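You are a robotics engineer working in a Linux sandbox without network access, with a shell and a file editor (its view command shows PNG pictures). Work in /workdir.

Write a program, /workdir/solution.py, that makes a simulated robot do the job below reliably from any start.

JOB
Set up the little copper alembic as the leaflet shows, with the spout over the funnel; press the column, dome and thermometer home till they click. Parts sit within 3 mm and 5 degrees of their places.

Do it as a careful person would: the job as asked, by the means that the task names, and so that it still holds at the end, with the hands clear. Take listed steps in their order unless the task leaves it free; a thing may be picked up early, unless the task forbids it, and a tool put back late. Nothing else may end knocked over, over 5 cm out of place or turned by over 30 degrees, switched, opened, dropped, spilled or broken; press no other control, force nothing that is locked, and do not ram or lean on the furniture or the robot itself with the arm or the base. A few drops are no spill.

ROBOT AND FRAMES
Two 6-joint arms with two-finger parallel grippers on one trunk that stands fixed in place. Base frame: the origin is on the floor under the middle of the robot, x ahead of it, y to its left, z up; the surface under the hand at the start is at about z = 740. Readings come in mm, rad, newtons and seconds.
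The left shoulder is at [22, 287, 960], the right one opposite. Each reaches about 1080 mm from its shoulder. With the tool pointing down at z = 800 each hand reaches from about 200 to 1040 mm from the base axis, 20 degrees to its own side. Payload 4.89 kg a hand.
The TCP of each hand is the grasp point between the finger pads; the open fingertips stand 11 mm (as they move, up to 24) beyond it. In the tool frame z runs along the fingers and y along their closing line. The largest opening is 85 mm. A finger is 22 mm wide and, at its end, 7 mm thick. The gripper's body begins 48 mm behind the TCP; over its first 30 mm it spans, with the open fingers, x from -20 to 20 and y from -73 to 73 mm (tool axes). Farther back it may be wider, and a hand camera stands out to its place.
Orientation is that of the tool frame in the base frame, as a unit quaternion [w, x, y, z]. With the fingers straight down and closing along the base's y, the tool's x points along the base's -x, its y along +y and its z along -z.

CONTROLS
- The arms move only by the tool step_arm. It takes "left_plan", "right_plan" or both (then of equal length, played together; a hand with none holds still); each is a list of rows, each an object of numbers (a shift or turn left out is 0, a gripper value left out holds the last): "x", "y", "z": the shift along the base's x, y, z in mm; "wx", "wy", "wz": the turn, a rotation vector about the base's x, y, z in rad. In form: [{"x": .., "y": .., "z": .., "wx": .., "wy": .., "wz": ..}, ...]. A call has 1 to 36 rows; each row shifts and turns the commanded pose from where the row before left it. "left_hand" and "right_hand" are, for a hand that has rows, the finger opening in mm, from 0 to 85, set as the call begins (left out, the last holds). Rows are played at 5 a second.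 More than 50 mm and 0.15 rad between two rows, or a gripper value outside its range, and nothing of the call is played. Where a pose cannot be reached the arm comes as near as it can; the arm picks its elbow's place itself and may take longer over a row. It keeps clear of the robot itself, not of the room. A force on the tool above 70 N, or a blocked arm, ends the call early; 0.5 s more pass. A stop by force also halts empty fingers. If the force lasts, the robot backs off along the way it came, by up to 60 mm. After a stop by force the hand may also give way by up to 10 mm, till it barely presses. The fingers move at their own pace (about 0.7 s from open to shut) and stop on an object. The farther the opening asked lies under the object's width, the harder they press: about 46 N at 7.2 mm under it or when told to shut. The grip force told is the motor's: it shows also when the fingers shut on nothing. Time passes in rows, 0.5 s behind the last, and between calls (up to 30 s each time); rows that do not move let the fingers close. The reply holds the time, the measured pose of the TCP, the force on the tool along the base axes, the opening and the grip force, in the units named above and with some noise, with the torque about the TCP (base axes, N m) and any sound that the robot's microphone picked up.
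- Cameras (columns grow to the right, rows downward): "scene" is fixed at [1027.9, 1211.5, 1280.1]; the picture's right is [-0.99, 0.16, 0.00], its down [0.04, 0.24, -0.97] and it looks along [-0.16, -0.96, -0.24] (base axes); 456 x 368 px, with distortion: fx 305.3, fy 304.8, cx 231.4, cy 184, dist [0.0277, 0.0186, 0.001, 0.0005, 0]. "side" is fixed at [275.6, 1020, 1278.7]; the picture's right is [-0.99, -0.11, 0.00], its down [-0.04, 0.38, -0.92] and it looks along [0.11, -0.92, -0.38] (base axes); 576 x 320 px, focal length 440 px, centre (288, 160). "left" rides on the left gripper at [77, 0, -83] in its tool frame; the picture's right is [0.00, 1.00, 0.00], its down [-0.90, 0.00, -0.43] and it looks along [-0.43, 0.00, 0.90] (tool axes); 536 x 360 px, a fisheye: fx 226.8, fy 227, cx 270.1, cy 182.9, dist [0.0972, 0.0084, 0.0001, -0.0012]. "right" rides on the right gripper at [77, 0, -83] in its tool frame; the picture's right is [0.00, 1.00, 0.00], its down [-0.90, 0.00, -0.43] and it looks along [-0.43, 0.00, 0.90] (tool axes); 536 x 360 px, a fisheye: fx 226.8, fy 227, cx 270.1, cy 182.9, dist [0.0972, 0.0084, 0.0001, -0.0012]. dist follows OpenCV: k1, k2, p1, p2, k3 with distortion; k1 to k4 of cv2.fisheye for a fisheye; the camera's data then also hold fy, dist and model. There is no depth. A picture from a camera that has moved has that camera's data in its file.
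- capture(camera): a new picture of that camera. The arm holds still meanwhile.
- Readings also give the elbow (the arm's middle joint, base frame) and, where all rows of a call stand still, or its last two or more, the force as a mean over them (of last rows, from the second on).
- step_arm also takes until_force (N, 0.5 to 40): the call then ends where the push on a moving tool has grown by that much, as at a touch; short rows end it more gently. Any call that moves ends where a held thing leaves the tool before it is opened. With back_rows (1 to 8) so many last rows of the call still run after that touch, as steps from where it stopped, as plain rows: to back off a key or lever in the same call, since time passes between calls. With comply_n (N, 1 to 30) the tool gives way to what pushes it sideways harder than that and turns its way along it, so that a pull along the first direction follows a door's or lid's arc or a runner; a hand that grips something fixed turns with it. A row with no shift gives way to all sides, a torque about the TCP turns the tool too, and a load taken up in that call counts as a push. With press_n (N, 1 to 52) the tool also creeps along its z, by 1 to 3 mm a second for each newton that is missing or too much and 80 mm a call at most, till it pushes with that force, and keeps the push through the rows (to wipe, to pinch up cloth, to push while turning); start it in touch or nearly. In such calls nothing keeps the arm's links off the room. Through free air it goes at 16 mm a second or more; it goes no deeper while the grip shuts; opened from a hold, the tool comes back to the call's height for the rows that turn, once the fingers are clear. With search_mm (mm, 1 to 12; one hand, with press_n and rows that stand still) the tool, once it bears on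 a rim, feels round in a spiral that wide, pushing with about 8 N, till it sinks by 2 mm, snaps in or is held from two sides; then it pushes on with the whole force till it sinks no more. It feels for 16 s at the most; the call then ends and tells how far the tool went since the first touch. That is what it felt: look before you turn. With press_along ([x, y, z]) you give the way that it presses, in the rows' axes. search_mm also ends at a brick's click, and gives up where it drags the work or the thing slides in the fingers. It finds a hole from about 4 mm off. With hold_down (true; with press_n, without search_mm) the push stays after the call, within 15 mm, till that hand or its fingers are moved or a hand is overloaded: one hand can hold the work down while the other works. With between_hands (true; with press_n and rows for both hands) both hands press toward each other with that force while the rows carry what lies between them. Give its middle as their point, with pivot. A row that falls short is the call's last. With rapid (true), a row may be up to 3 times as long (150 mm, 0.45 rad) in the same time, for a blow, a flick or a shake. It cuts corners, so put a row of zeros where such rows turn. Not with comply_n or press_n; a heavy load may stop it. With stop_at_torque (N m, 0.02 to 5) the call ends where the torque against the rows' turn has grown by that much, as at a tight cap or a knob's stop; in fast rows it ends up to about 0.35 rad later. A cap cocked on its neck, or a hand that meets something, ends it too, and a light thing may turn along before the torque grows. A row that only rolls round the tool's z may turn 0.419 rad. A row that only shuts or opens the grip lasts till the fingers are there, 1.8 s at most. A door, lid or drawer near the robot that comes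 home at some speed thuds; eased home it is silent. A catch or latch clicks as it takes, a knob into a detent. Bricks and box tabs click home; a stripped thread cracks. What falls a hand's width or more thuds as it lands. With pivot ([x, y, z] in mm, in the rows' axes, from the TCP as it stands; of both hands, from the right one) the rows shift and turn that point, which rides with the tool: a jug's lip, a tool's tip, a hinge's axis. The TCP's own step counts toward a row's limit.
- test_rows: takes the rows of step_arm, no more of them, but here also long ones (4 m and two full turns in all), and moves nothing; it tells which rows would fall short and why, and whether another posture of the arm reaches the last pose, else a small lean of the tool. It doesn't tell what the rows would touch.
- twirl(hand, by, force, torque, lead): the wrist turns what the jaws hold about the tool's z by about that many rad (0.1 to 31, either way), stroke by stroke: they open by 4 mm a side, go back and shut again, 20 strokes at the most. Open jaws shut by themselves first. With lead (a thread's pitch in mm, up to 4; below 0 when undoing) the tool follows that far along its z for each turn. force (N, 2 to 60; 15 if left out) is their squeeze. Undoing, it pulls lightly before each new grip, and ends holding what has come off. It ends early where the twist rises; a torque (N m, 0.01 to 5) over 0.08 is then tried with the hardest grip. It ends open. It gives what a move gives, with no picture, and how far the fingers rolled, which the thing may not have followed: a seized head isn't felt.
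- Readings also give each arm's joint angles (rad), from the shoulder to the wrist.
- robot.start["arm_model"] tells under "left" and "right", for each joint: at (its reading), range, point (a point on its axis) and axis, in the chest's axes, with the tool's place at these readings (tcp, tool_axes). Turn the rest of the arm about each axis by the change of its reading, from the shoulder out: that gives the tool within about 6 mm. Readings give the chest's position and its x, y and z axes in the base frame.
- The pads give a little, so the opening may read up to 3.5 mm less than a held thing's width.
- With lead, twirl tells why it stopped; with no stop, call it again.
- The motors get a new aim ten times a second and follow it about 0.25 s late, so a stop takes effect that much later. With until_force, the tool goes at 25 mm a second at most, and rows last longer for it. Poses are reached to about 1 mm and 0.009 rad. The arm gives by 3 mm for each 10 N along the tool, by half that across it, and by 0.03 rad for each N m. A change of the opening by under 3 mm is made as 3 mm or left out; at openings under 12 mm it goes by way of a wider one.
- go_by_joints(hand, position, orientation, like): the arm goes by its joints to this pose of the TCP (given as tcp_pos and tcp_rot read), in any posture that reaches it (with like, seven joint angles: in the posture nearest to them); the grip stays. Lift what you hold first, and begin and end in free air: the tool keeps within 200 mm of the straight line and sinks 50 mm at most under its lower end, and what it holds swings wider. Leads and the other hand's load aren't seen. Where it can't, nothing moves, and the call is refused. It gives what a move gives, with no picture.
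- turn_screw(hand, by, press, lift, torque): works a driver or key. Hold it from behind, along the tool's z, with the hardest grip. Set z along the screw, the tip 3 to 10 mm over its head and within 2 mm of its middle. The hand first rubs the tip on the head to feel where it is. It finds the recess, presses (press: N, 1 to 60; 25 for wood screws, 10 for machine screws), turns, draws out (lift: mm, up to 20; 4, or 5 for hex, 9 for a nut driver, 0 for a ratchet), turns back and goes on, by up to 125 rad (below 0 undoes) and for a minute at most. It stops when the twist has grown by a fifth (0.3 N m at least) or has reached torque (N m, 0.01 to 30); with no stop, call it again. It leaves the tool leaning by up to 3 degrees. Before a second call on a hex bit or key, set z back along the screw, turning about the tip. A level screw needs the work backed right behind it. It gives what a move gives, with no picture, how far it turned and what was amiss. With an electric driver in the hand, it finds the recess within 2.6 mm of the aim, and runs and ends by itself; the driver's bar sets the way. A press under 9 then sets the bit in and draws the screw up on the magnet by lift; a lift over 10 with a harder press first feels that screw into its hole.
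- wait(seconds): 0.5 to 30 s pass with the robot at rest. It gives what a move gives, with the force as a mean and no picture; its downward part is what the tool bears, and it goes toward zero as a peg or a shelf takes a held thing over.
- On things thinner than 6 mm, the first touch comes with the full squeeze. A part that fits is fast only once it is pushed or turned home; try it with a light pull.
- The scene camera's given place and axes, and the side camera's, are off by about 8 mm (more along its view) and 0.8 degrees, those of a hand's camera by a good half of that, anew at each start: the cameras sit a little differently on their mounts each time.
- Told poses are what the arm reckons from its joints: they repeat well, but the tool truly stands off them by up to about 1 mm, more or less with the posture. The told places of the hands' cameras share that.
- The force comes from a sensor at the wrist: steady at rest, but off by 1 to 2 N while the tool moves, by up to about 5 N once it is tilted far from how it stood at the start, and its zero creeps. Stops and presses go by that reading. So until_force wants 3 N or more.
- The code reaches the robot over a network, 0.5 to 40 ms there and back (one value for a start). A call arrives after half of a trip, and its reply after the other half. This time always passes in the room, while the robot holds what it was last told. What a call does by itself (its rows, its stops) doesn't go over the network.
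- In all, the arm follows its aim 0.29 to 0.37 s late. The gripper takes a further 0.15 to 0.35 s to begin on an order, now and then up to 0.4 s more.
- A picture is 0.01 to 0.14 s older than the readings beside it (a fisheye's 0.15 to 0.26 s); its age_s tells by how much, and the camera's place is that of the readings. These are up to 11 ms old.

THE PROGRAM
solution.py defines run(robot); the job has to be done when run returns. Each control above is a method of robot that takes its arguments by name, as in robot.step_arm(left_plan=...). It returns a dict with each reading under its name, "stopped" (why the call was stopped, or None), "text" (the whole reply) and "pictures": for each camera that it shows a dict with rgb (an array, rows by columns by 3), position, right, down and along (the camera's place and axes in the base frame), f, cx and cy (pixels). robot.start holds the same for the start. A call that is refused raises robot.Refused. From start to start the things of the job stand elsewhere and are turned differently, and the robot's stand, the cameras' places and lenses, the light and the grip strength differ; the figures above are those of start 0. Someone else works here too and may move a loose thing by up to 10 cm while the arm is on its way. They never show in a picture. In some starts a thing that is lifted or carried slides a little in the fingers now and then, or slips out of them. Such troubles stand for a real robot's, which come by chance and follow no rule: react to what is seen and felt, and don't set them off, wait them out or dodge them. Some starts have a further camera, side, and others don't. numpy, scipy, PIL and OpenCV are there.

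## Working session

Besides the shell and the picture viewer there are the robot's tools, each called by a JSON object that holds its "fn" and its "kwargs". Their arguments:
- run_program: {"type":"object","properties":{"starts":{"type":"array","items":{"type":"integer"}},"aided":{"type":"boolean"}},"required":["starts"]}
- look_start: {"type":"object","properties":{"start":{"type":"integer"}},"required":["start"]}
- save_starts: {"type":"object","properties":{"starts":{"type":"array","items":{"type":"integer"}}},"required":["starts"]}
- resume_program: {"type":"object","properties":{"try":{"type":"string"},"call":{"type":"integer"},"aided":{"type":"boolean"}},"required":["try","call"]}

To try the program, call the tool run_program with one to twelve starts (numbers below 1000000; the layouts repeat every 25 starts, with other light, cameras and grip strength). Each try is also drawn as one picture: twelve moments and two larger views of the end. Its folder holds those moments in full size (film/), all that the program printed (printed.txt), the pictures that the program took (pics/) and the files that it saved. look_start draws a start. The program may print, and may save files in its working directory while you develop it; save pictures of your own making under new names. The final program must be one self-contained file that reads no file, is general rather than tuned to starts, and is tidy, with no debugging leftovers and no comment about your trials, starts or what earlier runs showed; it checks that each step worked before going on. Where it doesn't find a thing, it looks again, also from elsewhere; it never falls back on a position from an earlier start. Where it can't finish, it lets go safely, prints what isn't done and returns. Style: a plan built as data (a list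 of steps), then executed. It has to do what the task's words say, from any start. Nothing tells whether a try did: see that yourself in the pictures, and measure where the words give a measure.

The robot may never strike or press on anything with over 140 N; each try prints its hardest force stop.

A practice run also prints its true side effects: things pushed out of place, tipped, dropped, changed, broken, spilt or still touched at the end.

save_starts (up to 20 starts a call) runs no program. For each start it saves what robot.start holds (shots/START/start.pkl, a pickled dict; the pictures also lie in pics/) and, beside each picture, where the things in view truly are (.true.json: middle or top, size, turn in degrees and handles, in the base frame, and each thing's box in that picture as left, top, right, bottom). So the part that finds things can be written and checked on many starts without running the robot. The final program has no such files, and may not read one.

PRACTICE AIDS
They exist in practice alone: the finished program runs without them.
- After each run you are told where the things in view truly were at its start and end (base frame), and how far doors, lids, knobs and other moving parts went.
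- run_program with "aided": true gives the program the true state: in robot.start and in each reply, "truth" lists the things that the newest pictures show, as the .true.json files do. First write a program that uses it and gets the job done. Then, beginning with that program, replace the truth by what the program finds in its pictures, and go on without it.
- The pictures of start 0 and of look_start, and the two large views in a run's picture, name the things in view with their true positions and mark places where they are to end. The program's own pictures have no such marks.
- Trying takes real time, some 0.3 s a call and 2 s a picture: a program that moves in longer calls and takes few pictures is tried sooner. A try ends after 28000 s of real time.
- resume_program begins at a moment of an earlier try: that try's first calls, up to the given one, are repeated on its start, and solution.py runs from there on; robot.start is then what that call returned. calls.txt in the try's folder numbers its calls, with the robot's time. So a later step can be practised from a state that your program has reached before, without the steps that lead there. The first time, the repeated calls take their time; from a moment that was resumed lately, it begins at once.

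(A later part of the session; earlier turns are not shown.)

```bash
cd /workdir && cat src/d_arm.py src/e_view.py
```

```text
# ---------------------------------------------------------------- the arms and their room

SHOULDER = np.array([60, -420, 960.])
JOINT_LOW, JOINT_HIGH = np.array([-2.0, -1.6, 0.35, -1.1, 0.4, -3.0]), np.array([2.0, 1.9, 2.72, 4.7, 2.74, 3.0])
JOINT_WEIGHT = np.array([500, 500, 350, 250, 250, 70.])
TRAVEL_MARGIN, WORK_MARGIN = 10, 2


def gripper_balls(gap):
    """The gripper and its camera as balls (x, y, z, radius) in the tool frame; the first 20 are the pads."""
    tip, y = fingertip(gap), gap / 2
    pad = [(x, y + r, tip - z, r) for z, r, xs in [(3.5, 3.5, (-8, 0, 8)), (10, 4.5, (-7, 0, 7)), (19, 6.5, (-5, 5)),
                                                   (30, 6.5, (-5, 5))] for x in xs]
    links = [(x, y + out, tip - z, r) for out, z, r in [(15, 42, 13), (22, 58, 15)] for x in (-6, 6)]
    links += [(0, 50, -55, 21), (0, 48, -75, 22), (0, 22, -70, 24)]
    body = [(0, 0, -68, 22), (0, 0, -105, 40), (0, 0, -140, 44), (-38, 0, -100, 25), (48, 0, -104, 24),
            (80, 0, -98, 32)]
    flip = [1, -1, 1, 1]
    return np.r_[pad, np.multiply(pad, flip), links, np.multiply(links, flip), body]


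class Arm:
    """Kinematics of one arm; the left one is the mirror image of the right one."""

    def __init__(self, side):
        self.flip = np.array([1, -1 if side == "left" else 1, 1, 1.])
        self.home = self.solve(pose(np.array([290, -380, 1260]) * self.flip[:3]) @ DOWN)

    def solve(self, T):
        """Joint angles for tool poses; NaN where they are out of reach."""
        T = T * self.flip * self.flip[:, None]
        x, a = T[..., :3, 0], T[..., :3, 2]
        wrist = T[..., :3, 3] - 242 * a - SHOULDER
        with np.errstate(invalid="ignore"):
            pan = np.arctan2(wrist[..., 1], wrist[..., 0]) - np.arcsin(134 / norm(wrist[..., :2]))
            u = np.stack([np.cos(pan), np.sin(pan), 0 * pan], axis=-1)
            pitch = np.arctan2(-dot(a, u), -a[..., 2])
            d = np.cos(pitch)[..., None] * u - np.sin(pitch)[..., None] * UP
            out, up = dot(wrist - 100 * d, u), (wrist - 100 * d)[..., 2]
            bend = np.arccos((out ** 2 + up ** 2 - 425 ** 2 - 392 ** 2) / (2 * 425 * 392))
            lift = np.arctan2(out, up) - np.arctan2(392 * np.sin(bend), 425 + 392 * np.cos(bend))
            q = np.stack([pan, lift, bend, lift + bend - pitch, np.arccos(dot(a, np.cross(UP, u))),
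                          np.arctan2(dot(np.cross(x, d), a), -dot(d, x))], axis=-1)
        return q

    def pose(self, q):
        """Tool poses, and the links as balls (centres, radii), for a stack of joint angles."""
        pan, lift, bend, wrist, yaw, roll = (q[:, k, None] for k in range(6))
        u = np.cos(pan) * EX + np.sin(pan) * EY
        n, pitch = np.cross(UP, u), lift + bend - wrist
        upper, fore = (np.sin(t) * u + np.cos(t) * UP for t in (lift, lift + bend))
        d = np.cos(pitch) * u - np.sin(pitch) * UP
        a = np.cos(yaw) * n - np.sin(yaw) * (np.cos(pitch) * UP + np.sin(pitch) * u)
        x = -d * np.cos(roll) + np.cross(d, a) * np.sin(roll)
        elbow = SHOULDER + 7 * n + 425 * upper
        cuff = elbow + 392 * fore
        knuckle = cuff + 127 * n + 100 * d
        T = np.tile(np.eye(4), (len(q), 1, 1))
        T[:, :3] = np.stack([x, np.cross(a, x), a, knuckle + 242 * a], axis=-1)
        balls = [(SHOULDER + s * n, 72) for s in (0, 80, 150)] + [(SHOULDER - 100 * UP + 0 * n, 85)]
        balls += [(SHOULDER + 138 * n + s * upper, 62) for s in range(70, 400, 55)]
        balls += [(elbow + s * n, 68) for s in (0, 70, 140)] + [(elbow + s * fore, 50) for s in range(60, 380, 42)]
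        balls += [(cuff + s * n, 50) for s in (-20, 20, 60, 100)]
        balls += [(knuckle - s * d, 50) for s in (110, 70, 35)] + [(knuckle + s * a, 50) for s in (-20, 20, 60)]
        centres, radii = zip(*balls)
        return T * self.flip * self.flip[:, None], np.stack(centres, axis=1) * self.flip[:3], np.array(radii)

    def cloud(self, q):
        """The whole arm in one posture, as points within 85 mm of which it lies."""
        T, links, _ = self.pose(q[None])
        return cKDTree(np.r_[links[0], apply(T[0], gripper_balls(85)[:, :3] * [1, 0.5, 1])]), 85


class Room:
    """What one arm has to keep clear of, with its fingers at an opening and perhaps a load (points, tool frame)."""

    def __init__(self, arm, gap, blocks, clouds, load=None):
        self.arm, self.blocks, self.clouds = arm, blocks, clouds
        self.balls = gripper_balls(gap)
        if load is not None:
            self.balls = np.r_[self.balls, np.c_[load, np.zeros(len(load))]]

    def clearance(self, q):
        """The least distance to anything, up to 30, for each of a stack of joint angles; -1 if they are no posture."""
        result = np.full(len(q), -1.)
        valid = ((q > JOINT_LOW) & (q < JOINT_HIGH)).all(axis=1)
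        if valid.any():
            T, links, radii = self.arm.pose(q[valid])
            tool = apply(T, self.balls[:, :3])
            own = norm(tool[:, 20:40, None] - links[:, None, :20]) - self.balls[20:40, 3, None] - radii[:20]
            centres, radii = np.concatenate([links[:, 4:], tool], axis=1), np.r_[radii[4:], self.balls[:, 3]]
            apart = np.min([block.distance(centres) for block in self.blocks], axis=0)
            for tree, thickness in self.clouds:
                apart = np.minimum(apart, tree.query(centres, distance_upper_bound=thickness + 90, eps=.05)[0] - thickness)
            result[valid] = np.minimum(np.minimum((apart - radii).min(axis=1), own.min(axis=(1, 2)) - 15), 30)
        return result

    def clearance_at(self, T):
        return self.clearance(self.arm.solve(T.reshape(-1, 4, 4)))

    def route(self, start, goal):
        """A short chain of postures from start to goal with free straight legs between them, or None."""
        ends = np.array([start, goal])
        margin = min(TRAVEL_MARGIN, self.clearance(ends).min()) - 1
        first, last = self.arm.pose(ends)[0]
        between = self.arm.pose(np.linspace(start, goal, 5))[0]
        above = [raised(T, h) for T in between for h in (30, 60, 100, 160, 240, 340)]
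        above += [raised(T, max(first[2, 3], last[2, 3]) - T[2, 3] + h) for T in (first, last) for h in (0, 30)]
        above += [pose((-100, 0, h)) @ T for T in between for h in (40, 140)]
        detours = np.linspace(start, goal, 60) + np.random.default_rng(0).normal(size=(60, 6)) * 130 / JOINT_WEIGHT
        nodes = np.r_[self.arm.solve(np.array(above)), detours, [self.arm.home]]
        nodes = np.r_[ends, nodes[self.clearance(nodes) > TRAVEL_MARGIN]]
        length = norm((nodes[:, None] - nodes) * JOINT_WEIGHT)
        cost, free = length + 30, set()
        for _ in range(400):
            before = shortest_path(cost, indices=1, return_predecessors=True)[1]
            if before[0] < 0:
                break
            chain = [0]
            while chain[-1] != 1:
                chain.append(before[chain[-1]])
            for a, b in zip(chain, chain[1:]):
                if (a, b) not in free:
                    if self.clearance(np.linspace(nodes[a], nodes[b], int(length[a, b] / 12) + 3)).min() < margin:
                        cost[a, b] = cost[b, a] = np.inf
                        break
                    free.add((a, b))
            else:
                return nodes[chain]
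        return None


# ---------------------------------------------------------------- measuring in pictures


def camera_axes(picture):
    return Rotation.from_matrix(np.array([picture[k] for k in ("right", "down", "along")]).T).as_matrix()


def finger_blocks(gap):
    """What the gripper hides from its own camera."""
    tip, y = fingertip(gap), gap / 2
    return [Block((-21, -75, -100), (21, 75, -46))] + [block for s in (1, -1) for block in (
        Block((-12.5, s * (y - 1), tip + 1.5), (12.5, s * (y + 14), tip - 40)),
        Block((-20, s * (y - 6), tip - 36), (20, s * (y + 38), -50)))]


class View:
    """One picture of a hand's fisheye camera."""

    def __init__(self, picture, hand):
        self.hand, self.tool = hand, hand.tool
        self.rgb = np.asarray(picture["rgb"], np.float32)
        self.focal, self.centre = np.array([picture["f"], picture["fy"]]), np.array([picture["cx"], picture["cy"]])
        self.distortion = np.r_[picture["dist"][::-1], 1]
        axes = camera_axes(picture)
        self.told = pose(hand.tool[:3, 3] + axes @ hand.lever, axes)
        self.fingers = (finger_blocks(hand.gap), hand.tool)

    @property
    def pose(self):
        return self.told @ self.hand.mount

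    @property
    def eye(self):
        return self.pose[:3, 3]

    def project(self, points):
        p = apply(inv(self.pose), points)
        r = np.hypot(p[..., 0], p[..., 1]) + 1e-9
        theta = np.minimum(np.arctan2(r, p[..., 2]), 1.5)
        return self.centre + self.focal * p[..., :2] * (theta * np.polyval(self.distortion, theta ** 2) / r)[..., None]

    def inside(self, uv):
        height, width = self.rgb.shape[:2]
        return ((uv > 3) & (uv < [width - 4, height - 4])).all(axis=-1) & (norm(uv - self.centre) < 0.5 * width)

    def sees(self, points, others):
        seen = self.inside(self.project(points))
        seen[seen] = ~hidden(points[seen], self.eye, [self.fingers, *others])
        return seen

    def trace(self, shapes, T, others=(), pixels=3.5):
        """The visible outline of shapes at a pose: its points, their pixels, its normals in the picture, weights."""
        eye = apply(inv(T), self.eye)
        spacing = pixels * norm(eye) / self.focal[0]
        points, tangents, weight = (np.concatenate(a) for a in zip(*(s.outline(eye, spacing) for s in shapes)))
        points, tangents = apply(T, points), tangents @ T[:3, :3].T
        seen = self.sees(points, [(shapes, T), *others])
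        points, uv = points[seen], self.project(points[seen])
        return points, uv, unit(self.project(points + 0.1 * tangents[seen]) - uv)[:, ::-1] * [1, -1], weight[seen]

    def slope(self, points, uv, normal):
        """By how many pixels points move along the normals for each mm along x, y and z."""
        return dot(self.project(points + 0.1 * np.eye(3)[:, None]) - uv, normal).T / 0.1

    def edges(self, uv, normal, reach, warm=False):
        """How far along the normals edges lie, within about `reach` pixels, and how surely. With warm, only edges
        count whose inner side is the more yellow."""
        if not len(uv):
            return np.zeros(0), np.zeros(0)
        steps = np.arange(-np.ceil(3.3 * reach) - 2, np.ceil(3.3 * reach) + 2.1) * 0.75
        line, aside = uv[:, None] + steps[:, None] * normal[:, None], normal[:, None, ::-1] * [0.9, -0.9]
        colour = sum(sample(self.rgb, line + k * aside) for k in (-1, 0, 1)) / 3
        change = norm(colour[:, 2:] - colour[:, :-2])
        a, b, c = change[:, :-2], change[:, 1:-1], change[:, 2:]
        peak = (b > a) & (b >= c)
        offset = steps[2:-2] + 0.375 * np.where(peak, (a - c) / (a - 2 * b + c - 1e-6), 0)
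        contrast = b / (colour[:, 2:-2].mean(axis=2) + 40)
        share = peak * contrast ** 2 / (contrast ** 2 + 0.15 ** 2) * np.exp(-0.5 * (offset / reach) ** 2)
        if warm:
            warmth = (colour[..., 0] - colour[..., 2]) / (colour[..., 0] + colour[..., 2] + 10)
            share = share * (warmth[:, :-4] - warmth[:, 4:] > 0.02)
        total = share.sum(axis=1)
        return (share * offset).sum(axis=1) / (total + 1e-6), total / (total + 0.2)


def sample(image, uv):
    return cv2.remap(image, uv.astype(np.float32), None, cv2.INTER_LINEAR, borderMode=cv2.BORDER_REPLICATE)


COARSE, FINE = (4, 4, 3, 3, 2, 2, 1.4, 1.4, 1, 1, 0.7, 0.7), (2, 1.4, 1.4, 1, 1, 0.7, 0.7, 0.7)


def fit(shapes, T, views, others=(), reaches=COARSE, stiffness=np.zeros((6, 6))):
    """The pose near T at which the outline of shapes lies on edges in all views; stiffness ties it to T."""
    start = T
    for reach in reaches:
        normal_matrix = stiffness + np.diag([.03, .03, .03, 300, 300, 300])
        pull = stiffness @ difference(start, T)
        for view in views:
            points, uv, normal, weight = view.trace(shapes, T, others)
            offset, trust = view.edges(uv, normal, reach)
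            slope = view.slope(points, uv, normal)
            rows = np.c_[slope, np.cross(points - T[:3, 3], slope)]
            weighted = rows.T * (weight * trust / (1 + (offset / reach) ** 2))
            normal_matrix, pull = normal_matrix + weighted @ rows, pull + weighted @ offset
        T = nudged(T, np.linalg.solve(normal_matrix, pull))
    return T


def support(shapes, T, views, others=()):
    """The share of the visible outline that lies on edges, and how many pixels of outline are visible."""
    found = total = 0
    for view in views:
        _, uv, normal, weight = view.trace(shapes, T, others)
        found, total = found + weight @ view.edges(uv, normal, 0.6)[1], total + weight.sum()
    return found / (total + 3), 3.5 * total


def slab_marks(view, slab):
    """The outline of the slab's top and of its rings, with normals that point away from stone and brass."""
    around = np.radians(np.arange(0, 360, 7.5))
    radial = np.c_[np.cos(around), np.sin(around), 0 * around]
    corners = np.array([[[x, y, z] + (r + out) * radial for x, y, r in RINGS]
                        for out, z in [(0.2, 0), (0, 7.3), (2.1, 7.3), (2.9, 0)]]).reshape(4, -1, 3)
    rim, along, _ = Block(-np.array([84, 149, 1]), (84, 149, 0)).outline(None, 6)
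    along = np.r_[np.tile(np.cross(UP, radial), (len(RINGS), 1)), along] @ slab[:3, :3].T
    corners, rim = apply(slab, corners), apply(slab, rim)
    base = np.r_[corners[0], rim]
    normal = unit(view.project(base + 0.1 * along) - view.project(base))[:, ::-1] * [1, -1]
    each = np.arange(corners.shape[1])
    across = dot(view.project(corners), normal[each])
    outward = np.sign(dot(view.project(1.01 * rim - 0.01 * slab[:3, 3]) - view.project(rim), normal[len(each):]))
    points = np.r_[corners[across.argmax(axis=0), each], corners[across.argmin(axis=0), each], rim]
    normal = np.r_[normal[each], -normal[each], normal[len(each):] * outward[:, None]]
    return points, normal, np.arange(len(points)) >= 2 * len(each)


def calibrate(slab, views, hands):
    """Finds where the slab lies and how the cameras sit on their mounts. Returns the slab's pose and the share of
    its marks that are seen where they should be."""
    for reach in (9, 9, 7, 7, 5, 5, 4, 4, 3, 3, 2, 2, 2, 1.4, 1.4, 1, 1, 1, 0.7, 0.7, 0.7):
        stiffness = np.r_[[1e-3, 1e-3, 1e-3, 1], np.tile([.01, .01, .005, 3e3, 3e3, 3e3], len(hands))]
        normal_matrix = np.diag(stiffness)
        pull = -stiffness * np.r_[np.zeros(4), np.ravel([difference(hand.mount, np.eye(4)) for hand in hands])]
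        trusts = []
        for view in views:
            points, normal, on_rim = slab_marks(view, slab)
            use = view.sees(points, []) & (on_rim | (reach < 4))
            points, normal, uv = points[use], normal[use], view.project(points[use])
            offset, trust = view.edges(uv, normal, reach, warm=True)
            slope = view.slope(points, uv, normal)
            rows = np.zeros((len(uv), len(pull)))
            rows[:, :4] = np.c_[slope, np.cross(points - slab[:3, 3], slope)[:, 2]]
            if view.hand in hands:
                k, axes = 4 + 6 * hands.index(view.hand), view.told[:3, :3]
                rows[:, k:k + 6] = -np.c_[slope @ axes, np.cross(points - view.eye, slope) @ axes]
            weighted = rows.T * (trust / (1 + (offset / reach) ** 2))
            normal_matrix, pull = normal_matrix + weighted @ rows, pull + weighted @ offset
            trusts.append(trust)
        step = np.linalg.solve(normal_matrix, pull)
        slab = nudged(slab, np.r_[step[:3], 0, 0, step[3]])
        for hand, change in zip(hands, step[4:].reshape(-1, 6)):
            hand.mount = nudged(hand.mount, change)
    return slab, np.mean(np.concatenate(trusts + [[0]]))


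def find_slab(views):
    """Lays the pictures flat and looks for the pale slab on the grey board on the wooden table."""
    cell, half = 8, 100
    grid = np.stack(np.meshgrid(*[cell * np.arange(-half, half + 1.)] * 2, [0.], indexing="ij"), axis=-1)[:, :, 0]
    centre = np.array([600, 0, 760])
    kinds, count = 0, 1e-3
    for view in views:
        seen = view.sees((grid + centre).reshape(-1, 3), []).reshape(grid.shape[:2])
        r, g, b = np.moveaxis(np.log(sample(cv2.blur(view.rgb, (3, 3)), view.project(grid + centre)) + 8), -1, 0)
        level = np.median(g[seen]) if seen.any() else 0
        board, wood = (r - b < 0.1) & (r - b > -0.5), r - b > 0.36
        kinds = kinds + np.dstack([board, wood, ~wood & (r - b > 0) & (g > level)]) * seen[..., None]
        count = count + seen[..., None]
    kinds = (kinds / count).astype(np.float32)
    window = grid[half - 70:half + 71, half - 70:half + 71]
    padded, best = np.pad(kinds, ((70, 70), (70, 70), (0, 0))), (-np.inf, None)
    for heading in range(-80, 81, 2):
        local = apply(turn(UP, -heading), window)
        slab, board = SLAB.distance(local - 10 * UP) < 0, BOARD.distance(local - 27 * UP) < 0
        around = (BOARD.distance(local - 27 * UP) < 45) & ~board
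        template = np.dstack([1. * board - 2. * slab - around, around - 1. * board, 3. * slab - 0.5 * board])
        score = cv2.matchTemplate(padded, template.astype(np.float32), cv2.TM_CCORR)
        if score.max() > best[0]:
            place = grid[np.unravel_index(score.argmax(), score.shape)] + centre + 12 * UP
            best = score.max(), pose(place) @ turn(UP, heading)
    return best[1]
```

```bash
cd /workdir && cat src/g_hand.py src/h_job.py
```

```text
# ---------------------------------------------------------------- driving a hand


class Trouble(Exception):
    """Something went wrong that a fresh look and another attempt may mend."""


class Hand:
    """One arm with its gripper and camera. `aim` is the commanded pose, `tool` the measured one."""

    def __init__(self, robot, side):
        self.robot, self.side, self.arm = robot, side, Arm(side)
        self.read(robot.start)
        picture = robot.start["pictures"][side]
        self.lever = camera_axes(picture).T @ (picture["position"] - self.tool[:3, 3])
        self.camera = inv(self.tool) @ pose(picture["position"], camera_axes(picture))
        self.aim, self.mount = self.tool, np.eye(4)
        self.part = self.grip = self.held = None

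    def read(self, reply):
        turned = Rotation.from_quat(np.roll(reply[self.side + "_tcp_rot"], -1))
        self.tool = pose(reply[self.side + "_tcp_pos"], turned.as_matrix())
        self.gap, self.squeeze = reply[self.side + "_finger_gap"], reply[self.side + "_gripper_force"]
        self.force, self.text = np.array(reply[self.side + "_wrist_force"]), reply["text"]

    @property
    def posture(self):
        return self.arm.solve(self.aim)

    def play(self, poses, gap=None, **options):
        """One call through the poses. Returns why it was stopped, if it was."""
        rows = [dict(zip(("x", "y", "z", "wx", "wy", "wz"), difference(b, a).tolist()))
                for a, b in zip([self.aim, *poses], poses)]
        if gap is not None:
            options[self.side + "_hand"] = float(gap)
        reply = self.robot.step_arm(**{self.side + "_plan": rows}, **options)
        self.read(reply)
        self.aim = self.tool if reply["stopped"] or "press_n" in options else poses[-1]
        if self.part and ("left the tool" in str(reply["stopped"]) or self.gap < self.grip.width - 4.5):
            raise Trouble(f"the {self.part.name} slipped out of the fingers")
        return reply["stopped"]

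    def follow(self, path, stride, gap=None):
        """Runs gently along a path, a function of 0..1, with at most about `stride` mm in a row."""
        coarse = path(np.linspace(0, 1, 9))
        steps = np.array([difference(b, a) for a, b in zip(coarse, coarse[1:])])
        rows = int(13 * max(norm(steps[:, :3]).max(), 340 * norm(steps[:, 3:]).max()) / stride) + 2
        calls = rows // 33 + 1
        for k in range(calls):
            ease = (1 - np.cos(np.linspace(0, np.pi, rows // calls + 2)[1:])) / 2
            poses = path((k + ease) / calls)
            stopped = self.play([*poses, poses[-1]], gap)
            if stopped:
                raise Trouble(f"the {self.side} arm was stopped: {stopped}")
        lag = difference(self.tool, self.aim)
        self.aim = self.tool if norm(lag[:3]) > 1.5 else nudged(self.aim, 0.4 * lag)

    def swing_to(self, posture, gap=None):
        start = self.posture
        self.follow(lambda t: self.arm.pose(start + t[:, None] * (posture - start))[0], 34 if self.part else 46, gap)

    def slide_to(self, T, stride=16, gap=None):
        start, step = self.aim, difference(T, self.aim)
        self.follow(lambda t: np.array([nudged(start, share * step) for share in t]), stride, gap)

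    def set_gap(self, gap):
        self.play([self.aim] * 6, gap)

    def let_go(self):
        grip, self.part = self.grip, None
        self.set_gap(grip.opening)

    def picture(self):
        return View(self.robot.capture(camera=self.side)["pictures"][self.side], self)


# ---------------------------------------------------------------- doing the job

STANDOFF, HOVER = 70, 55
SIGHT = unit(np.array([-0.3, 0, 0.95]))
VIEW_TURNS = np.array([turn(UP, heading) @ turn(EY, lean) @ DOWN
                       for heading in range(-180, 180, 20) for lean in (-32, -15, 0, 17)])
LEAFLET_ZONE = Block((150, -520, -32), (545, 100, 240))
PARTS_ZONE = Block((-270, -520, -32), (545, 520, 118))


@dataclass
class Carry:
    """One way to take a part to a goal: the tool's pose where it picks it and where it places it."""
    cost: float
    hand: Hand
    grip: Grip
    pick: np.ndarray
    place: np.ndarray


class Job:
    def __init__(self, robot):
        self.robot = robot
        self.hands = [Hand(robot, "left"), Hand(robot, "right")]
        self.slab = self.leaflet = None
        self.places = {}
        self.surveyed = False

    # ---- moving about

    def other(self, hand):
        return self.hands[hand is self.hands[0]]

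    def things(self, but=None):
        """What may stand in the way of a look at a part."""
        return [(part.shapes, T) for part, T in self.places.items() if part is not but] + [(FITTINGS[4:], self.slab)]

    def room(self, hand, gap, places, load=None, other_posture=None):
        zones = [SLAB, BOARD, TABLE, SHIRT, *SCREENS] + ([] if self.surveyed else [PARTS_ZONE])
        blocks = [block.at(self.slab) for block in zones] + ROBOT_BED
        blocks.append(LEAFLET_ZONE.at(self.slab) if self.leaflet is None else LEAFLET.at(self.leaflet))
        skins = [apply(T, part.skin) for part, T in places.items()] + [apply(self.slab, FITTINGS_SKIN)]
        other = self.other(hand).arm
        clouds = [(cKDTree(np.concatenate(skins)), 0), other.cloud(other.home if other_posture is None else other_posture)]
        return Room(hand.arm, gap, blocks, clouds, load)

    def travel(self, hand, posture, gap=None):
        """Takes a hand, with its load, round everything to a posture."""
        load = apply(hand.held, hand.part.hull) if hand.part else None
        room = self.room(hand, max(hand.gap, gap or 0), self.places, load, self.other(hand).posture)
        route = room.route(hand.posture, posture)
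        if route is None:
            raise Trouble(f"the {hand.side} arm has no free way")
        for stop in route[1:]:
            hand.swing_to(stop, gap)

    def park(self, hand):
        if norm((hand.posture - hand.arm.home) * JOINT_WEIGHT) > 20:
            self.travel(hand, hand.arm.home)

    def look(self, hand, point, distance, count, at=None):
        """Pictures of a point from so many different sides, as far as the hand gets there."""
        self.park(self.other(hand))
        tools = np.concatenate([VIEW_TURNS] * 2)
        sights, far = tools[:, :3, :3] @ SIGHT, np.repeat([1, 1.35], len(VIEW_TURNS))
        eyes = point - distance * far[:, None] * sights
        tools[:, :3, 3] = eyes - tools[:, :3, :3] @ hand.camera[:3, 3]
        postures = hand.arm.solve(tools)
        free = np.flatnonzero(self.room(hand, 85, self.places).clearance(postures) > 2 * TRAVEL_MARGIN)
        probes, things = point + 18 * np.r_[np.eye(3)[:2], -np.eye(3)[:2], [UP]], self.things(at)
        merit = np.array([-12. * hidden(probes, eyes[k], things).sum() - 45 * (far[k] - 1) for k in free])
        views, novelty = [], np.full(len(free), 55.)
        while len(views) < count and np.isfinite(merit).any():
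            pick = np.argmax(merit + novelty - norm((postures[free] - hand.posture) * JOINT_WEIGHT) / 45)
            k, merit[pick] = free[pick], -np.inf
            self.travel(hand, postures[k], 85)
            views.append(hand.picture())
            novelty = np.minimum(novelty, 0.8 * angle(sights[free], sights[k])
                                 + 0.15 * angle(tools[free, :3, 0], tools[k, :3, 0]))
        return views

    # ---- finding things

    def survey(self):
        """Finds the slab, calibrates both cameras on it and finds all loose things."""
        self.slab = find_slab([View(self.robot.start["pictures"][hand.side], hand) for hand in self.hands])
        views = []
        for hand, side in zip(self.hands, (1, -1)):
            self.park(self.other(hand))
            views += self.look(hand, apply(self.slab, (0, 0, 0)), 260, 4)
            views += self.look(hand, apply(self.slab, (-60, 270 * side, 0)), 330, 3)
        self.slab, _ = calibrate(self.slab, views, self.hands)
        self.find_all(views)
        self.surveyed = True

    def measure(self, part, views):
        """Fits a part to fresh pictures; tells whether it is still about where it was."""
        others = self.things(part)
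        T = fit(part.shapes, self.places[part], views, others)
        share, _ = support(part.shapes, T, views, others)
        self.places[part] = T
        return share > 0.3

    # ---- choosing how to hold a part

    def grasp_costs(self, hand, part, grip, T, lean_limit):
        """What speaks against each grasp of a grip with the part at T; infinite where the hand has no room."""
        tools = (T @ grip.grasps).reshape(-1, 4, 4)
        lean = angle(tools[:, :3, 2], -UP)
        rest = {p: place for p, place in self.places.items() if p is not part}
        wide, shut = self.room(hand, grip.opening, {**rest, part: T}), self.room(hand, grip.width, rest)
        slack = np.where(lean < lean_limit, 8., -1)
        for room, poses, margin in [
                (wide, tools, WORK_MARGIN), (shut, tools, WORK_MARGIN), (wide, backed(tools, STANDOFF), TRAVEL_MARGIN),
                (shut, raised(tools, HOVER), TRAVEL_MARGIN), (shut, raised(tools, HOVER / 2), WORK_MARGIN),
                (wide, backed(tools, STANDOFF / 4), WORK_MARGIN), (wide, backed(tools, STANDOFF / 2), WORK_MARGIN)]:
            left = slack > 0
            slack[left] = np.minimum(slack[left], room.clearance_at(poses[left]) - margin)
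        cost = np.where(slack > 0, (lean / 15) ** 2 + 0.8 * (8 - slack), np.inf)
        shape = grip.grasps.shape[:2]
        return cost.reshape(shape), tools.reshape(*shape, 4, 4), hand.arm.solve(tools).reshape(*shape, 6)

    def best_carry(self, part, start, goal, hands):
        best = None
        for hand, grip in itertools.product(hands, part.grips):
            pick_cost, picks, pick_postures = self.grasp_costs(hand, part, grip, start, 65)
            if np.isinf(pick_cost).all():
                continue
            place_cost, places, place_postures = self.grasp_costs(hand, part, grip, goal, 100)
            way = norm((pick_postures[:, :, None] - place_postures[:, None]) * JOINT_WEIGHT)
            stretch = np.maximum(1.3 - pick_postures[..., 2], 0) * 8 + abs(pick_postures[..., 5]) / 3
            cost = (pick_cost + stretch)[:, :, None] + place_cost[:, None] + way / 200 + grip.dislike
            if part.keyed:
                cost[:, ~np.eye(cost.shape[1], dtype=bool)] = np.inf
            cost = np.nan_to_num(cost, nan=np.inf, posinf=np.inf)
            slant, a, b = np.unravel_index(cost.argmin(), cost.shape)
            if cost.min() < (best.cost if best else np.inf):
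                best = Carry(cost.min(), hand, grip, picks[slant, a], places[slant, b])
        return best

    def goal(self, step):
        """Where the part of a step belongs, going by what carries it."""
        position = apply(self.places[step.on] if step.on else self.slab, step.at)
        if not step.toward:
            return pose(position)
        return pose(position) @ swing(EX, (self.places[step.toward][:3, 3] - position) * [1, 1, 0])

    # ---- the steps

    def pick(self, part, goal):
        """Takes the part up. Returns the hand, and the tool pose that brings the part to the goal."""
        carry = self.best_carry(part, self.places[part], goal, self.hands)
        if not carry:
            raise Trouble(f"no hand can take the {part.name} to its place")
        hand = carry.hand
        views = self.look(hand, apply(self.places[part], part.middle), 200, 2, part)
        if not self.measure(part, views):
            raise Trouble(f"the {part.name} is no longer where it was")
        carry = self.best_carry(part, self.places[part], goal, [hand])
        grasp = inv(self.places[part]) @ carry.pick
        self.travel(hand, hand.arm.solve(backed(carry.pick, STANDOFF)), carry.grip.opening)
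        views.append(hand.picture())
        before = self.places[part]
        self.measure(part, views)
        spin = np.eye(4) if part.keyed else swing(EX, (inv(self.places[part]) @ before)[:3, 0] * [1, 1, 0])
        target = self.places[part] @ spin @ grasp
        hand.slide_to(backed(target, 25))
        hand.slide_to(target, 8)
        hand.set_gap(max(carry.grip.width - 14, 0))
        hand.part, hand.grip, hand.held = part, carry.grip, inv(hand.tool) @ self.places.pop(part) @ spin
        hand.slide_to(raised(hand.aim, HOVER), 10)
        return hand, carry.place

    def seat_pose(self, hand, goal):
        """The tool pose near the present one that has the held part at the goal."""
        if not hand.part.keyed:
            now = hand.tool @ hand.held
            goal = pose(goal[:3, 3], (swing(now[:3, 2], goal[:3, 2]) @ now)[:3, :3])
        return goal @ inv(hand.held)

    def do(self, step):
        goal = self.goal(step)
        hand, place = self.pick(step.part, goal)
        self.travel(hand, hand.arm.solve(raised(place, HOVER)))
        self.seat(hand, step, goal)
        self.places[step.part] = hand.tool @ hand.held
        hand.let_go()
        hand.slide_to(backed(hand.aim, STANDOFF), 12)
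        views = self.look(hand, apply(self.places[step.part], step.part.middle), 200, 3, step.part)
        self.measure(step.part, views)


def run(robot):
    job = Job(robot)
    job.survey()
    for step in PLAN:
        job.do(step)
    for hand in job.hands:
        job.park(hand)
```

```bash
cd /workdir && cat hooks.py e7.py dev.py tools.py build.sh tmp/dry.py
```

```text
# ================================================================ development hooks
import pickle, time, traceback
np.set_printoptions(precision=1,suppress=True,linewidth=200)
LOG=dict(views=[],calls=[],truth={}); JOB=[None]; NOW=dict(tag='',clock=0,calls=0)
NAMES={'spirit burner':BURNER,'iron trivet':TRIVET,'still pot':POT,'herb sieve':SIEVE,'still column':COLUMN,'onion dome':DOME,'little flask':FLASK,'cooler stand':STAND,'little funnel':FUNNEL,'coil cooler':COOLER,'swan neck':NECK,'still thermometer':THERMOMETER}
def say(*a): print(f"[{NOW['calls']} {NOW['clock']:.0f}s cpu{time.process_time():.0f}]",*a)
def brief(T):
    j=JOB[0]; L=inv(j.slab)@T; return f"{L[:3,3]} tilt {angle(L[:3,2],UP):.1f} hd {np.degrees(np.arctan2(L[1,0],L[0,0])):.1f}"
def extra(text):
    return [l for l in text.split('chest axes')[-1].split('\n')[1:] if l.strip() and not l.startswith('stops so far')]
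class Spy:
    def __init__(s,r): s.r=r; s.start=r.start; s.Refused=r.Refused; s.note(r.start)
    def note(s,reply):
        for t in reply.get('truth') or []: LOG['truth'][t['name']]=t
        NOW['clock']=reply.get('clock',NOW['clock'])
    def step_arm(s,**k):
        NOW['calls']+=1; r=s.r.step_arm(**k); s.note(r); e=[l[:230] for l in extra(r['text']) if 'mean' not in l]
        h='left' if 'left_plan' in k else 'right'
        LOG['calls'].append(dict(n=NOW['calls'],tag=NOW['tag'],ask={a:b for a,b in k.items() if 'plan' not in a},rows=len(k[h+'_plan']),side=h,clock=r['clock'],stopped=r['stopped'],**{a:r[h+'_'+a] for a in('tcp_pos','tcp_rot','finger_gap','gripper_force','wrist_force','wrist_torque')}))
        e=[l for l in e if 'as much as was asked' not in l]
        if e: say('   robot:',e,'at',r[h+'_tcp_pos'],'gap',r[h+'_finger_gap'],'of',len(k[h+'_plan']),'rows',NOW['tag'])
        return r
    def capture(s,camera):
        NOW['calls']+=1; r=s.r.capture(camera=camera); s.note(r); j=JOB[0]; h=j.hands[camera=='right']; p=dict(r['pictures'][camera])
        LOG['views'].append(dict(pic=p,side=camera,tool=h.tool,gap=h.gap,tag=NOW['tag'],call=NOW['calls'],truth=r.get('truth'),places={k.name:v for k,v in j.places.items()},held=(h.part.name,h.held) if h.part else None))
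        return r
def wrap(name,show=None):
    f=getattr(Job,name)
    def g(self,*a,**k):
        old=NOW['tag']; NOW['tag']=old+'/'+name+''.join(':'+(x.part if isinstance(x,Step) else x).name for x in a if isinstance(x,(Step,Part)))
        try: r=f(self,*a,**k)
        finally: NOW['tag']=old
        if show: show(self,r,*a)
        return r
    setattr(Job,name,g)
_init=Job.__init__
def init(self,robot): JOB[0]=self; _init(self,robot)
Job.__init__=init
_run=run
def run(robot):
    try: _run(Spy(robot))
    except Exception: print(traceback.format_exc())
    j=JOB[0]; LOG.update(slab=j.slab,leaflet=j.leaflet,hands={h.side:dict(mount=h.mount,lever=h.lever) for h in j.hands},places={k.name:v for k,v in j.places.items()})
    pickle.dump(LOG,open('log.pkl','wb')); say('end')
def truth_pose(part,t):
    c=np.array(t['centre'],float); h=np.ptp(part.skin[:,2])
    if part is NECK: return pose(c)@turn(UP,t['yaw'])@pose((-78.5,0,6.5))
    if part is COOLER: return pose(c)@turn(UP,t['yaw']-90)@pose((-20.5,0,-42.5))
    return pose(c-[0,0,h/2])
def find_all(self,views):
    for name,part in NAMES.items(): self.places[part]=truth_pose(part,LOG['truth'][name])
    t=LOG['truth']['alembic leaflet']; self.leaflet=pose(t['centre'][:2]+[740])@turn(UP,t['yaw']+90)
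    say('slab',self.slab[:3,3],[difference(h.mount,np.eye(4))*[1,1,1,57,57,57] for h in self.hands])
    for part in NAMES.values(): from_truth(self,part,views)
def from_truth(self,part,views):
    t=[LOG['truth'][n] for n in NAMES if NAMES[n] is part][0]; T=truth_pose(part,t); c=np.array(t['centre'],float)
    if t['tilt']>2:
        C=[fit(part.shapes,pose(c)@turn(np.array([np.cos(a),np.sin(a),0]),t['tilt'])@pose(-c)@T,views,self.things(part),(4,3,2,1.4,1)) for a in np.arange(12)*np.pi/6]
        T=max(C,key=lambda U:support(part.shapes,U,views,self.things(part))[0])
    self.places[part]=T; self.measure(part,views)
_do=Job.do
def do(self,step):
    for k in range(3):
        try: return _do(self,step)
        except Trouble as e:
            say('TROUBLE',e)
            for hand in self.hands:
                if hand.part:
                    was=(hand.tool@hand.held)[:3,3]; hand.let_go(); hand.slide_to(raised(hand.aim,60))
                    views=self.look(hand,np.r_[was[:2],770],300,3); say('  dropped from',was,[LOG['truth'][n] for n in NAMES if NAMES[n] is step.part])
                    from_truth(self,step.part,views)
    raise Trouble('gave up')
Job.do=do
Job.find_all=find_all
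def seat(self,hand,step,goal):
    hand.picture()
    T=self.seat_pose(hand,goal); z=lambda: round((hand.tool@hand.held)[2,3]-goal[2,3],1)
    hand.slide_to(raised(T,step.depth+14)); hand.slide_to(raised(T,step.depth+14)); hand.picture()
    say('  over',z(),(hand.tool-T)[:2,3],hand.force)
    for k in range(2):
        A=hand.aim
        if hand.play([raised(A,-h) for h in range(1,31)],until_force=4): break
    say('  touch',z(),(hand.tool-T)[:2,3],hand.force)
    if z()>5:
        hand.play([hand.aim]*6,press_n=10,search_mm=4,press_along=[0,0,-1]); say('  search',z(),(hand.tool-T)[:2,3],hand.force)
    for f in ((12,20,28,36,44,50) if step.click else (8,)):
        hand.play([hand.aim]*8,press_n=f,press_along=[0,0,-1]); say('  press',f,z(),(hand.tool-T)[:2,3],hand.force)
        if 'heard' in hand.text: break
    hand.picture()
Job.seat=seat
def showm(self,r,part,views):
    t=[LOG['truth'][n] for n in NAMES if NAMES[n] is part][0]; T=self.places[part]
    say(' measure',part.name,brief(T),np.round(support(part.shapes,T,views,self.things(part)),2),'err',(T-truth_pose(part,t))[:3,3],'true',t['foot_top_z'],t['tilt'])
wrap('measure',showm); wrap('do'); wrap('pick'); wrap('seat'); wrap('survey')
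wrap('best_carry',lambda self,r,part,*a: r and say(' carry',part.name,r.hand.side,round(r.cost,1),'lean',angle(r.pick[:3,2],-UP).round(),angle(r.place[:3,2],-UP).round()))
import sys,time; sys.path.insert(0,'/workdir')
from tools import *
import tools
for f in sorted(glob.glob('/workdir/src/*.py')): exec(compile(open(f).read(),f,'exec'))
np.set_printoptions(precision=2,suppress=True,linewidth=170)
class FakeHand:
    def __init__(s,side,start):
        s.side=side; s.mount=np.eye(4); s.set(start); p=start['pictures'][side]; s.lever=camera_axes(p).T@(p['position']-s.tool[:3,3]); s.gain=np.ones(3)
    def set(s,r): s.tool=pose(r[s.side+'_tcp_pos'],qmat(r[s.side+'_tcp_rot'])); s.gap=r[s.side+'_finger_gap']
def oldviews(run,n):
    st=load(n); H={h:FakeHand(h,st) for h in('left','right')}; V=[]
    for p in shots(run):
        h=H[p['cam']]; h.set(p['read']); v=View(p,h); v.tag=p['tag']; v.pic=p
        v.tools={k:pose(p['read'][k+'_tcp_pos'],qmat(p['read'][k+'_tcp_rot'])) for k in H}; v.gaps={k:p['read'][k+'_finger_gap'] for k in H}; V.append(v)
    o,R=board(n); slab=pose(o+R@[55,0,0]+[0,0,772],R)
    slab,q=calibrate(slab,[v for v in V if v.tag=='cal'],list(H.values()))
    return V,slab,q
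def draw(v,uv,box=None,n=420,extra=None,gamma=.7):
    if box is None:
        c=(uv.min(0)+uv.max(0))/2; r=(uv.max(0)-uv.min(0)).max()/2*1.15+4
    else: c,r=np.array(box[:2]),box[2]
    s=n/(2*r); M=np.array([[s,0,n/2-s*c[0]],[0,s,n/2-s*c[1]]])
    im=cv2.warpAffine(v.rgb,M,(n,n),flags=cv2.INTER_CUBIC); im=(255*np.clip(im/255,0,1)**gamma).astype(np.uint8)
    for U,col in((uv,(0,255,0)),(extra,(255,0,255))):
        if U is not None:
            for q in U@M[:,:2].T+M[:,2]: cv2.circle(im,(int(q[0]*8),int(q[1]*8)),7,col,-1,cv2.LINE_AA,3)
    return im
def over(part,T,v,n=300,others=()):
    uv=v.trace(part.shapes,T,others)[1]; a=v.project(apply(T,part.hull)); c=(a.min(0)+a.max(0))/2
    return draw(v,uv,(*c,(a.max(0)-a.min(0)).max()*.58+4),n)
def aspic(v): return dict(v.pic,position=v.eye,right=v.pose[:3,0],down=v.pose[:3,1],along=v.pose[:3,2])
def planeview(v,o,a,w,h,s,gamma=.7):
    "vertical plane through o (bottom middle) along a"
    o=np.array(o,float); im=warp(aspic(v),o+[0,0,h/2-10],a,[0,0,-1.],w,h,s); im=(255*(im/255.)**gamma).astype(np.uint8)
    for x in range(-int(w/2)//10*10+10,int(w/2),10):
        for z in range(0,h-10,10): cv2.circle(im,(int((x+w/2)*s),int((h-10-z)*s)),1,(0,255,255) if x%50 and z%50 else (255,0,0),-1)
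    return im
import copy
PARTS={s.part.name:s.part for s in PLAN}
NAMES={'spirit burner':'burner','iron trivet':'trivet','still pot':'pot','herb sieve':'sieve','still column':'column','onion dome':'dome','little flask':'flask','cooler stand':'stand','little funnel':'funnel','coil cooler':'cooler','swan neck':'swan neck','still thermometer':'thermometer'}
class H0: pass
def runlog(run):
    L=pickle.load(open(glob.glob(f'/workdir/runs/{run}*/log.pkl')[0],'rb')); H={}
    for s,d in L['hands'].items(): H[s]=H0(); H[s].__dict__.update(d,side=s)
    V=[]
    for e in L['views']:
        h=H[e['side']]; h.tool=e['tool']; h.gap=e['gap']; v=View(e['pic'],h); v.__dict__.update(tag=e['tag'],pic=e['pic'],e=e); V.append(v)
    L['H']=H
    return V,L
def moved(v,T):
    w=copy.copy(v); w.told=T@v.told; w.fingers=(v.fingers[0],T@v.fingers[1]); return w
def inhand(V,name):
    "side views and own views in the frame of the holder, tool turned to z up"
    own=[v for v in V if v.tag==name+' own'][0]; h=own.hand.side
    W=[moved(v,DOWN@inv(v.tools[h])) for v in V if v.tag in(name,name+' own')]
    for w in W: w.fingers=(finger_blocks(w.gaps[h]),DOWN) if w.hand.side==h else (w.fingers[0]+[b.at(inv(w.fingers[1])@DOWN) for b in finger_blocks(w.gaps[h])],w.fingers[1])
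    return W
import pickle, json, glob, numpy as np, cv2
def load(n): return pickle.load(open(f'/workdir/shots/{n}/start.pkl','rb'))
def truth(n):
    d={}
    for f in glob.glob(f'/workdir/shots/{n}/pics/*.true.json'):
        for t in json.load(open(f))['things']: d[t['name']]=t
    return d
def up(im,k): return cv2.resize(im,None,fx=k,fy=k,interpolation=cv2.INTER_CUBIC)
def save(name,rgb): cv2.imwrite('/workdir/tmp/'+name+'.png',np.ascontiguousarray(rgb[...,::-1]) if rgb.ndim==3 else rgb)
def sheet(ims,cols):
    h=max(i.shape[0] for i in ims); w=max(i.shape[1] for i in ims)
    rows=(len(ims)+cols-1)//cols
    o=np.zeros((rows*h,cols*w,3),np.uint8)
    for k,i in enumerate(ims):
        if i.ndim==2: i=np.dstack([i]*3)
        o[k//cols*h:k//cols*h+i.shape[0],k%cols*w:k%cols*w+i.shape[1]]=i
    return o
from scipy.spatial.transform import Rotation as Rot
def shots(run): return pickle.load(open(glob.glob(f'/workdir/runs/{run}*/shots.pkl')[0],'rb'))
def project(pic,P):
    d=np.asarray(P,float)-pic['position']
    x,y,z=d@pic['right'],d@pic['down'],d@pic['along']
    r=np.hypot(x,y)+1e-9; th=np.arctan2(r,z); k=pic['dist']; t2=th*th
    td=th*(1+t2*(k[0]+t2*(k[1]+t2*(k[2]+t2*k[3]))))
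    return np.stack([pic['cx']+pic['f']*td*x/r,pic['cy']+pic['fy']*td*y/r],-1)
def warp(pic,o,a,b,w,h,s):
    u,v=np.meshgrid((np.arange(int(w*s))+.5)/s-w/2,(np.arange(int(h*s))+.5)/s-h/2)
    uv=project(pic,np.asarray(o)+u[...,None]*np.asarray(a)+v[...,None]*np.asarray(b)).astype(np.float32)
    return cv2.remap(pic['rgb'],uv[...,0],uv[...,1],cv2.INTER_CUBIC)
def proj_any(pic,P):
    if pic.get('model')=='fisheye': return project(pic,P)
    d=np.asarray(P,float)-pic['position']
    z=d@pic['along']; x,y=d@pic['right']/z,d@pic['down']/z
    if 'dist' in pic:
        k=pic['dist']; r2=x*x+y*y; g=1+k[0]*r2+k[1]*r2*r2; x,y=x*g,y*g
    o=np.stack([pic['cx']+pic['f']*x,pic['cy']+pic.get('fy',pic['f'])*y],-1)
    o[z<10]=np.nan
    return o
def rz(a): return Rot.from_euler('z',a,degrees=True).as_matrix()
def board(n):
    t=truth(n)['alembic work board']; return np.array(t['centre'][:2]+[0]),rz(t['yaw']+90)
def line(im,pic,a,b,k,col=(255,0,255)):
    P=np.linspace(a,b,30); uv=proj_any(pic,P); uv=uv[np.isfinite(uv).all(1)]
    uv=uv[(abs(uv)<3000).all(1)]
    if len(uv)>1: cv2.polylines(im,[np.round(((uv+.5)*k-.5)*8).astype(np.int32)],False,col,1,cv2.LINE_AA,3)
def qmat(q): return Rot.from_quat([q[1],q[2],q[3],q[0]]).as_matrix()
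def gridview(p,foot,w,h,s,z0=-10,gain=1.0,gamma=0.7):
    "view onto the vertical plane through foot, ticks every 10mm"
    foot=np.array(foot,float); d=foot-p['position']; d[2]=0; d/=np.linalg.norm(d); a=np.cross(d,[0,0,1.]); b=np.array([0,0,-1.])
    im=warp(p,foot+[0,0,z0+h/2],a,b,w,h,s); im=(255*np.clip(gain*im/255.,0,1)**gamma).astype(np.uint8)
    for x in range(-int(w/2)//10*10+10,int(w/2),10):
        for z in range(z0//10*10+10,z0+h,10):
            cv2.circle(im,(int((x+w/2)*s),int((z0+h-z)*s)),1,(0,255,255) if x and z%50 else (255,0,0),-1)
    return im
#!/bin/sh
# build.sh [extra files]: the program, with development files behind it
cd /workdir; cat src/*.py "$@" > solution.py
import sys; sys.path.insert(0,'/workdir')
import solution as S, tools, numpy as np, os
from solution import *
os.chdir('/workdir/tmp')
def dry(n):
    s=tools.load(n); s['truth']=list({**tools.truth(n%25),**tools.truth(n)}.values()); o,R=tools.board(n)
    for t in s['truth']: t.setdefault('tilt',0)
    class Rb:
        start=s; Refused=RuntimeError; rows=0
        def capture(self,camera):
            h=S.JOB[0].hands[camera=='right']; C=h.tool@h.camera
            return {'pictures':{camera:dict(s['pictures'][camera],position=C[:3,3],right=C[:3,0],down=C[:3,1],along=C[:3,2])}}
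        def step_arm(self,**k):
            for h in('left','right'):
                assert len(k.get(h+'_plan',[]))<=36
                for r in k.get(h+'_plan',[]):
                    d=np.array([r.get(a,0) for a in ('x','y','z','wx','wy','wz')]); assert norm(d[:3])<=50 and norm(d[3:])<=.15,d
                    s[h+'_tcp_pos']=np.array(s[h+'_tcp_pos'])+d[:3]; s['clock']+=.2
                    M=Rotation.from_rotvec(d[3:]).as_matrix()@tools.qmat(s[h+'_tcp_rot']); s[h+'_tcp_rot']=np.roll(Rotation.from_matrix(M).as_quat(),1)
                if h+'_hand' in k: s[h+'_finger_gap']=k[h+'_hand']+(14 if k[h+'_hand']<s[h+'_finger_gap'] and len(k[h+'_plan'])==6 else 0)
            s['text']='chest axes'; return s
    S.calibrate=lambda *a:(pose(o+R@[55,0,0]+[0,0,772],R),1); S.fit=lambda sh,T,*a,**k:T; S.support=lambda *a:(1,100)
    S.Job.seat=lambda self,hand,step,goal: hand.slide_to(self.seat_pose(hand,goal))
    S.run(Rb())
dry(int(sys.argv[1]))
```

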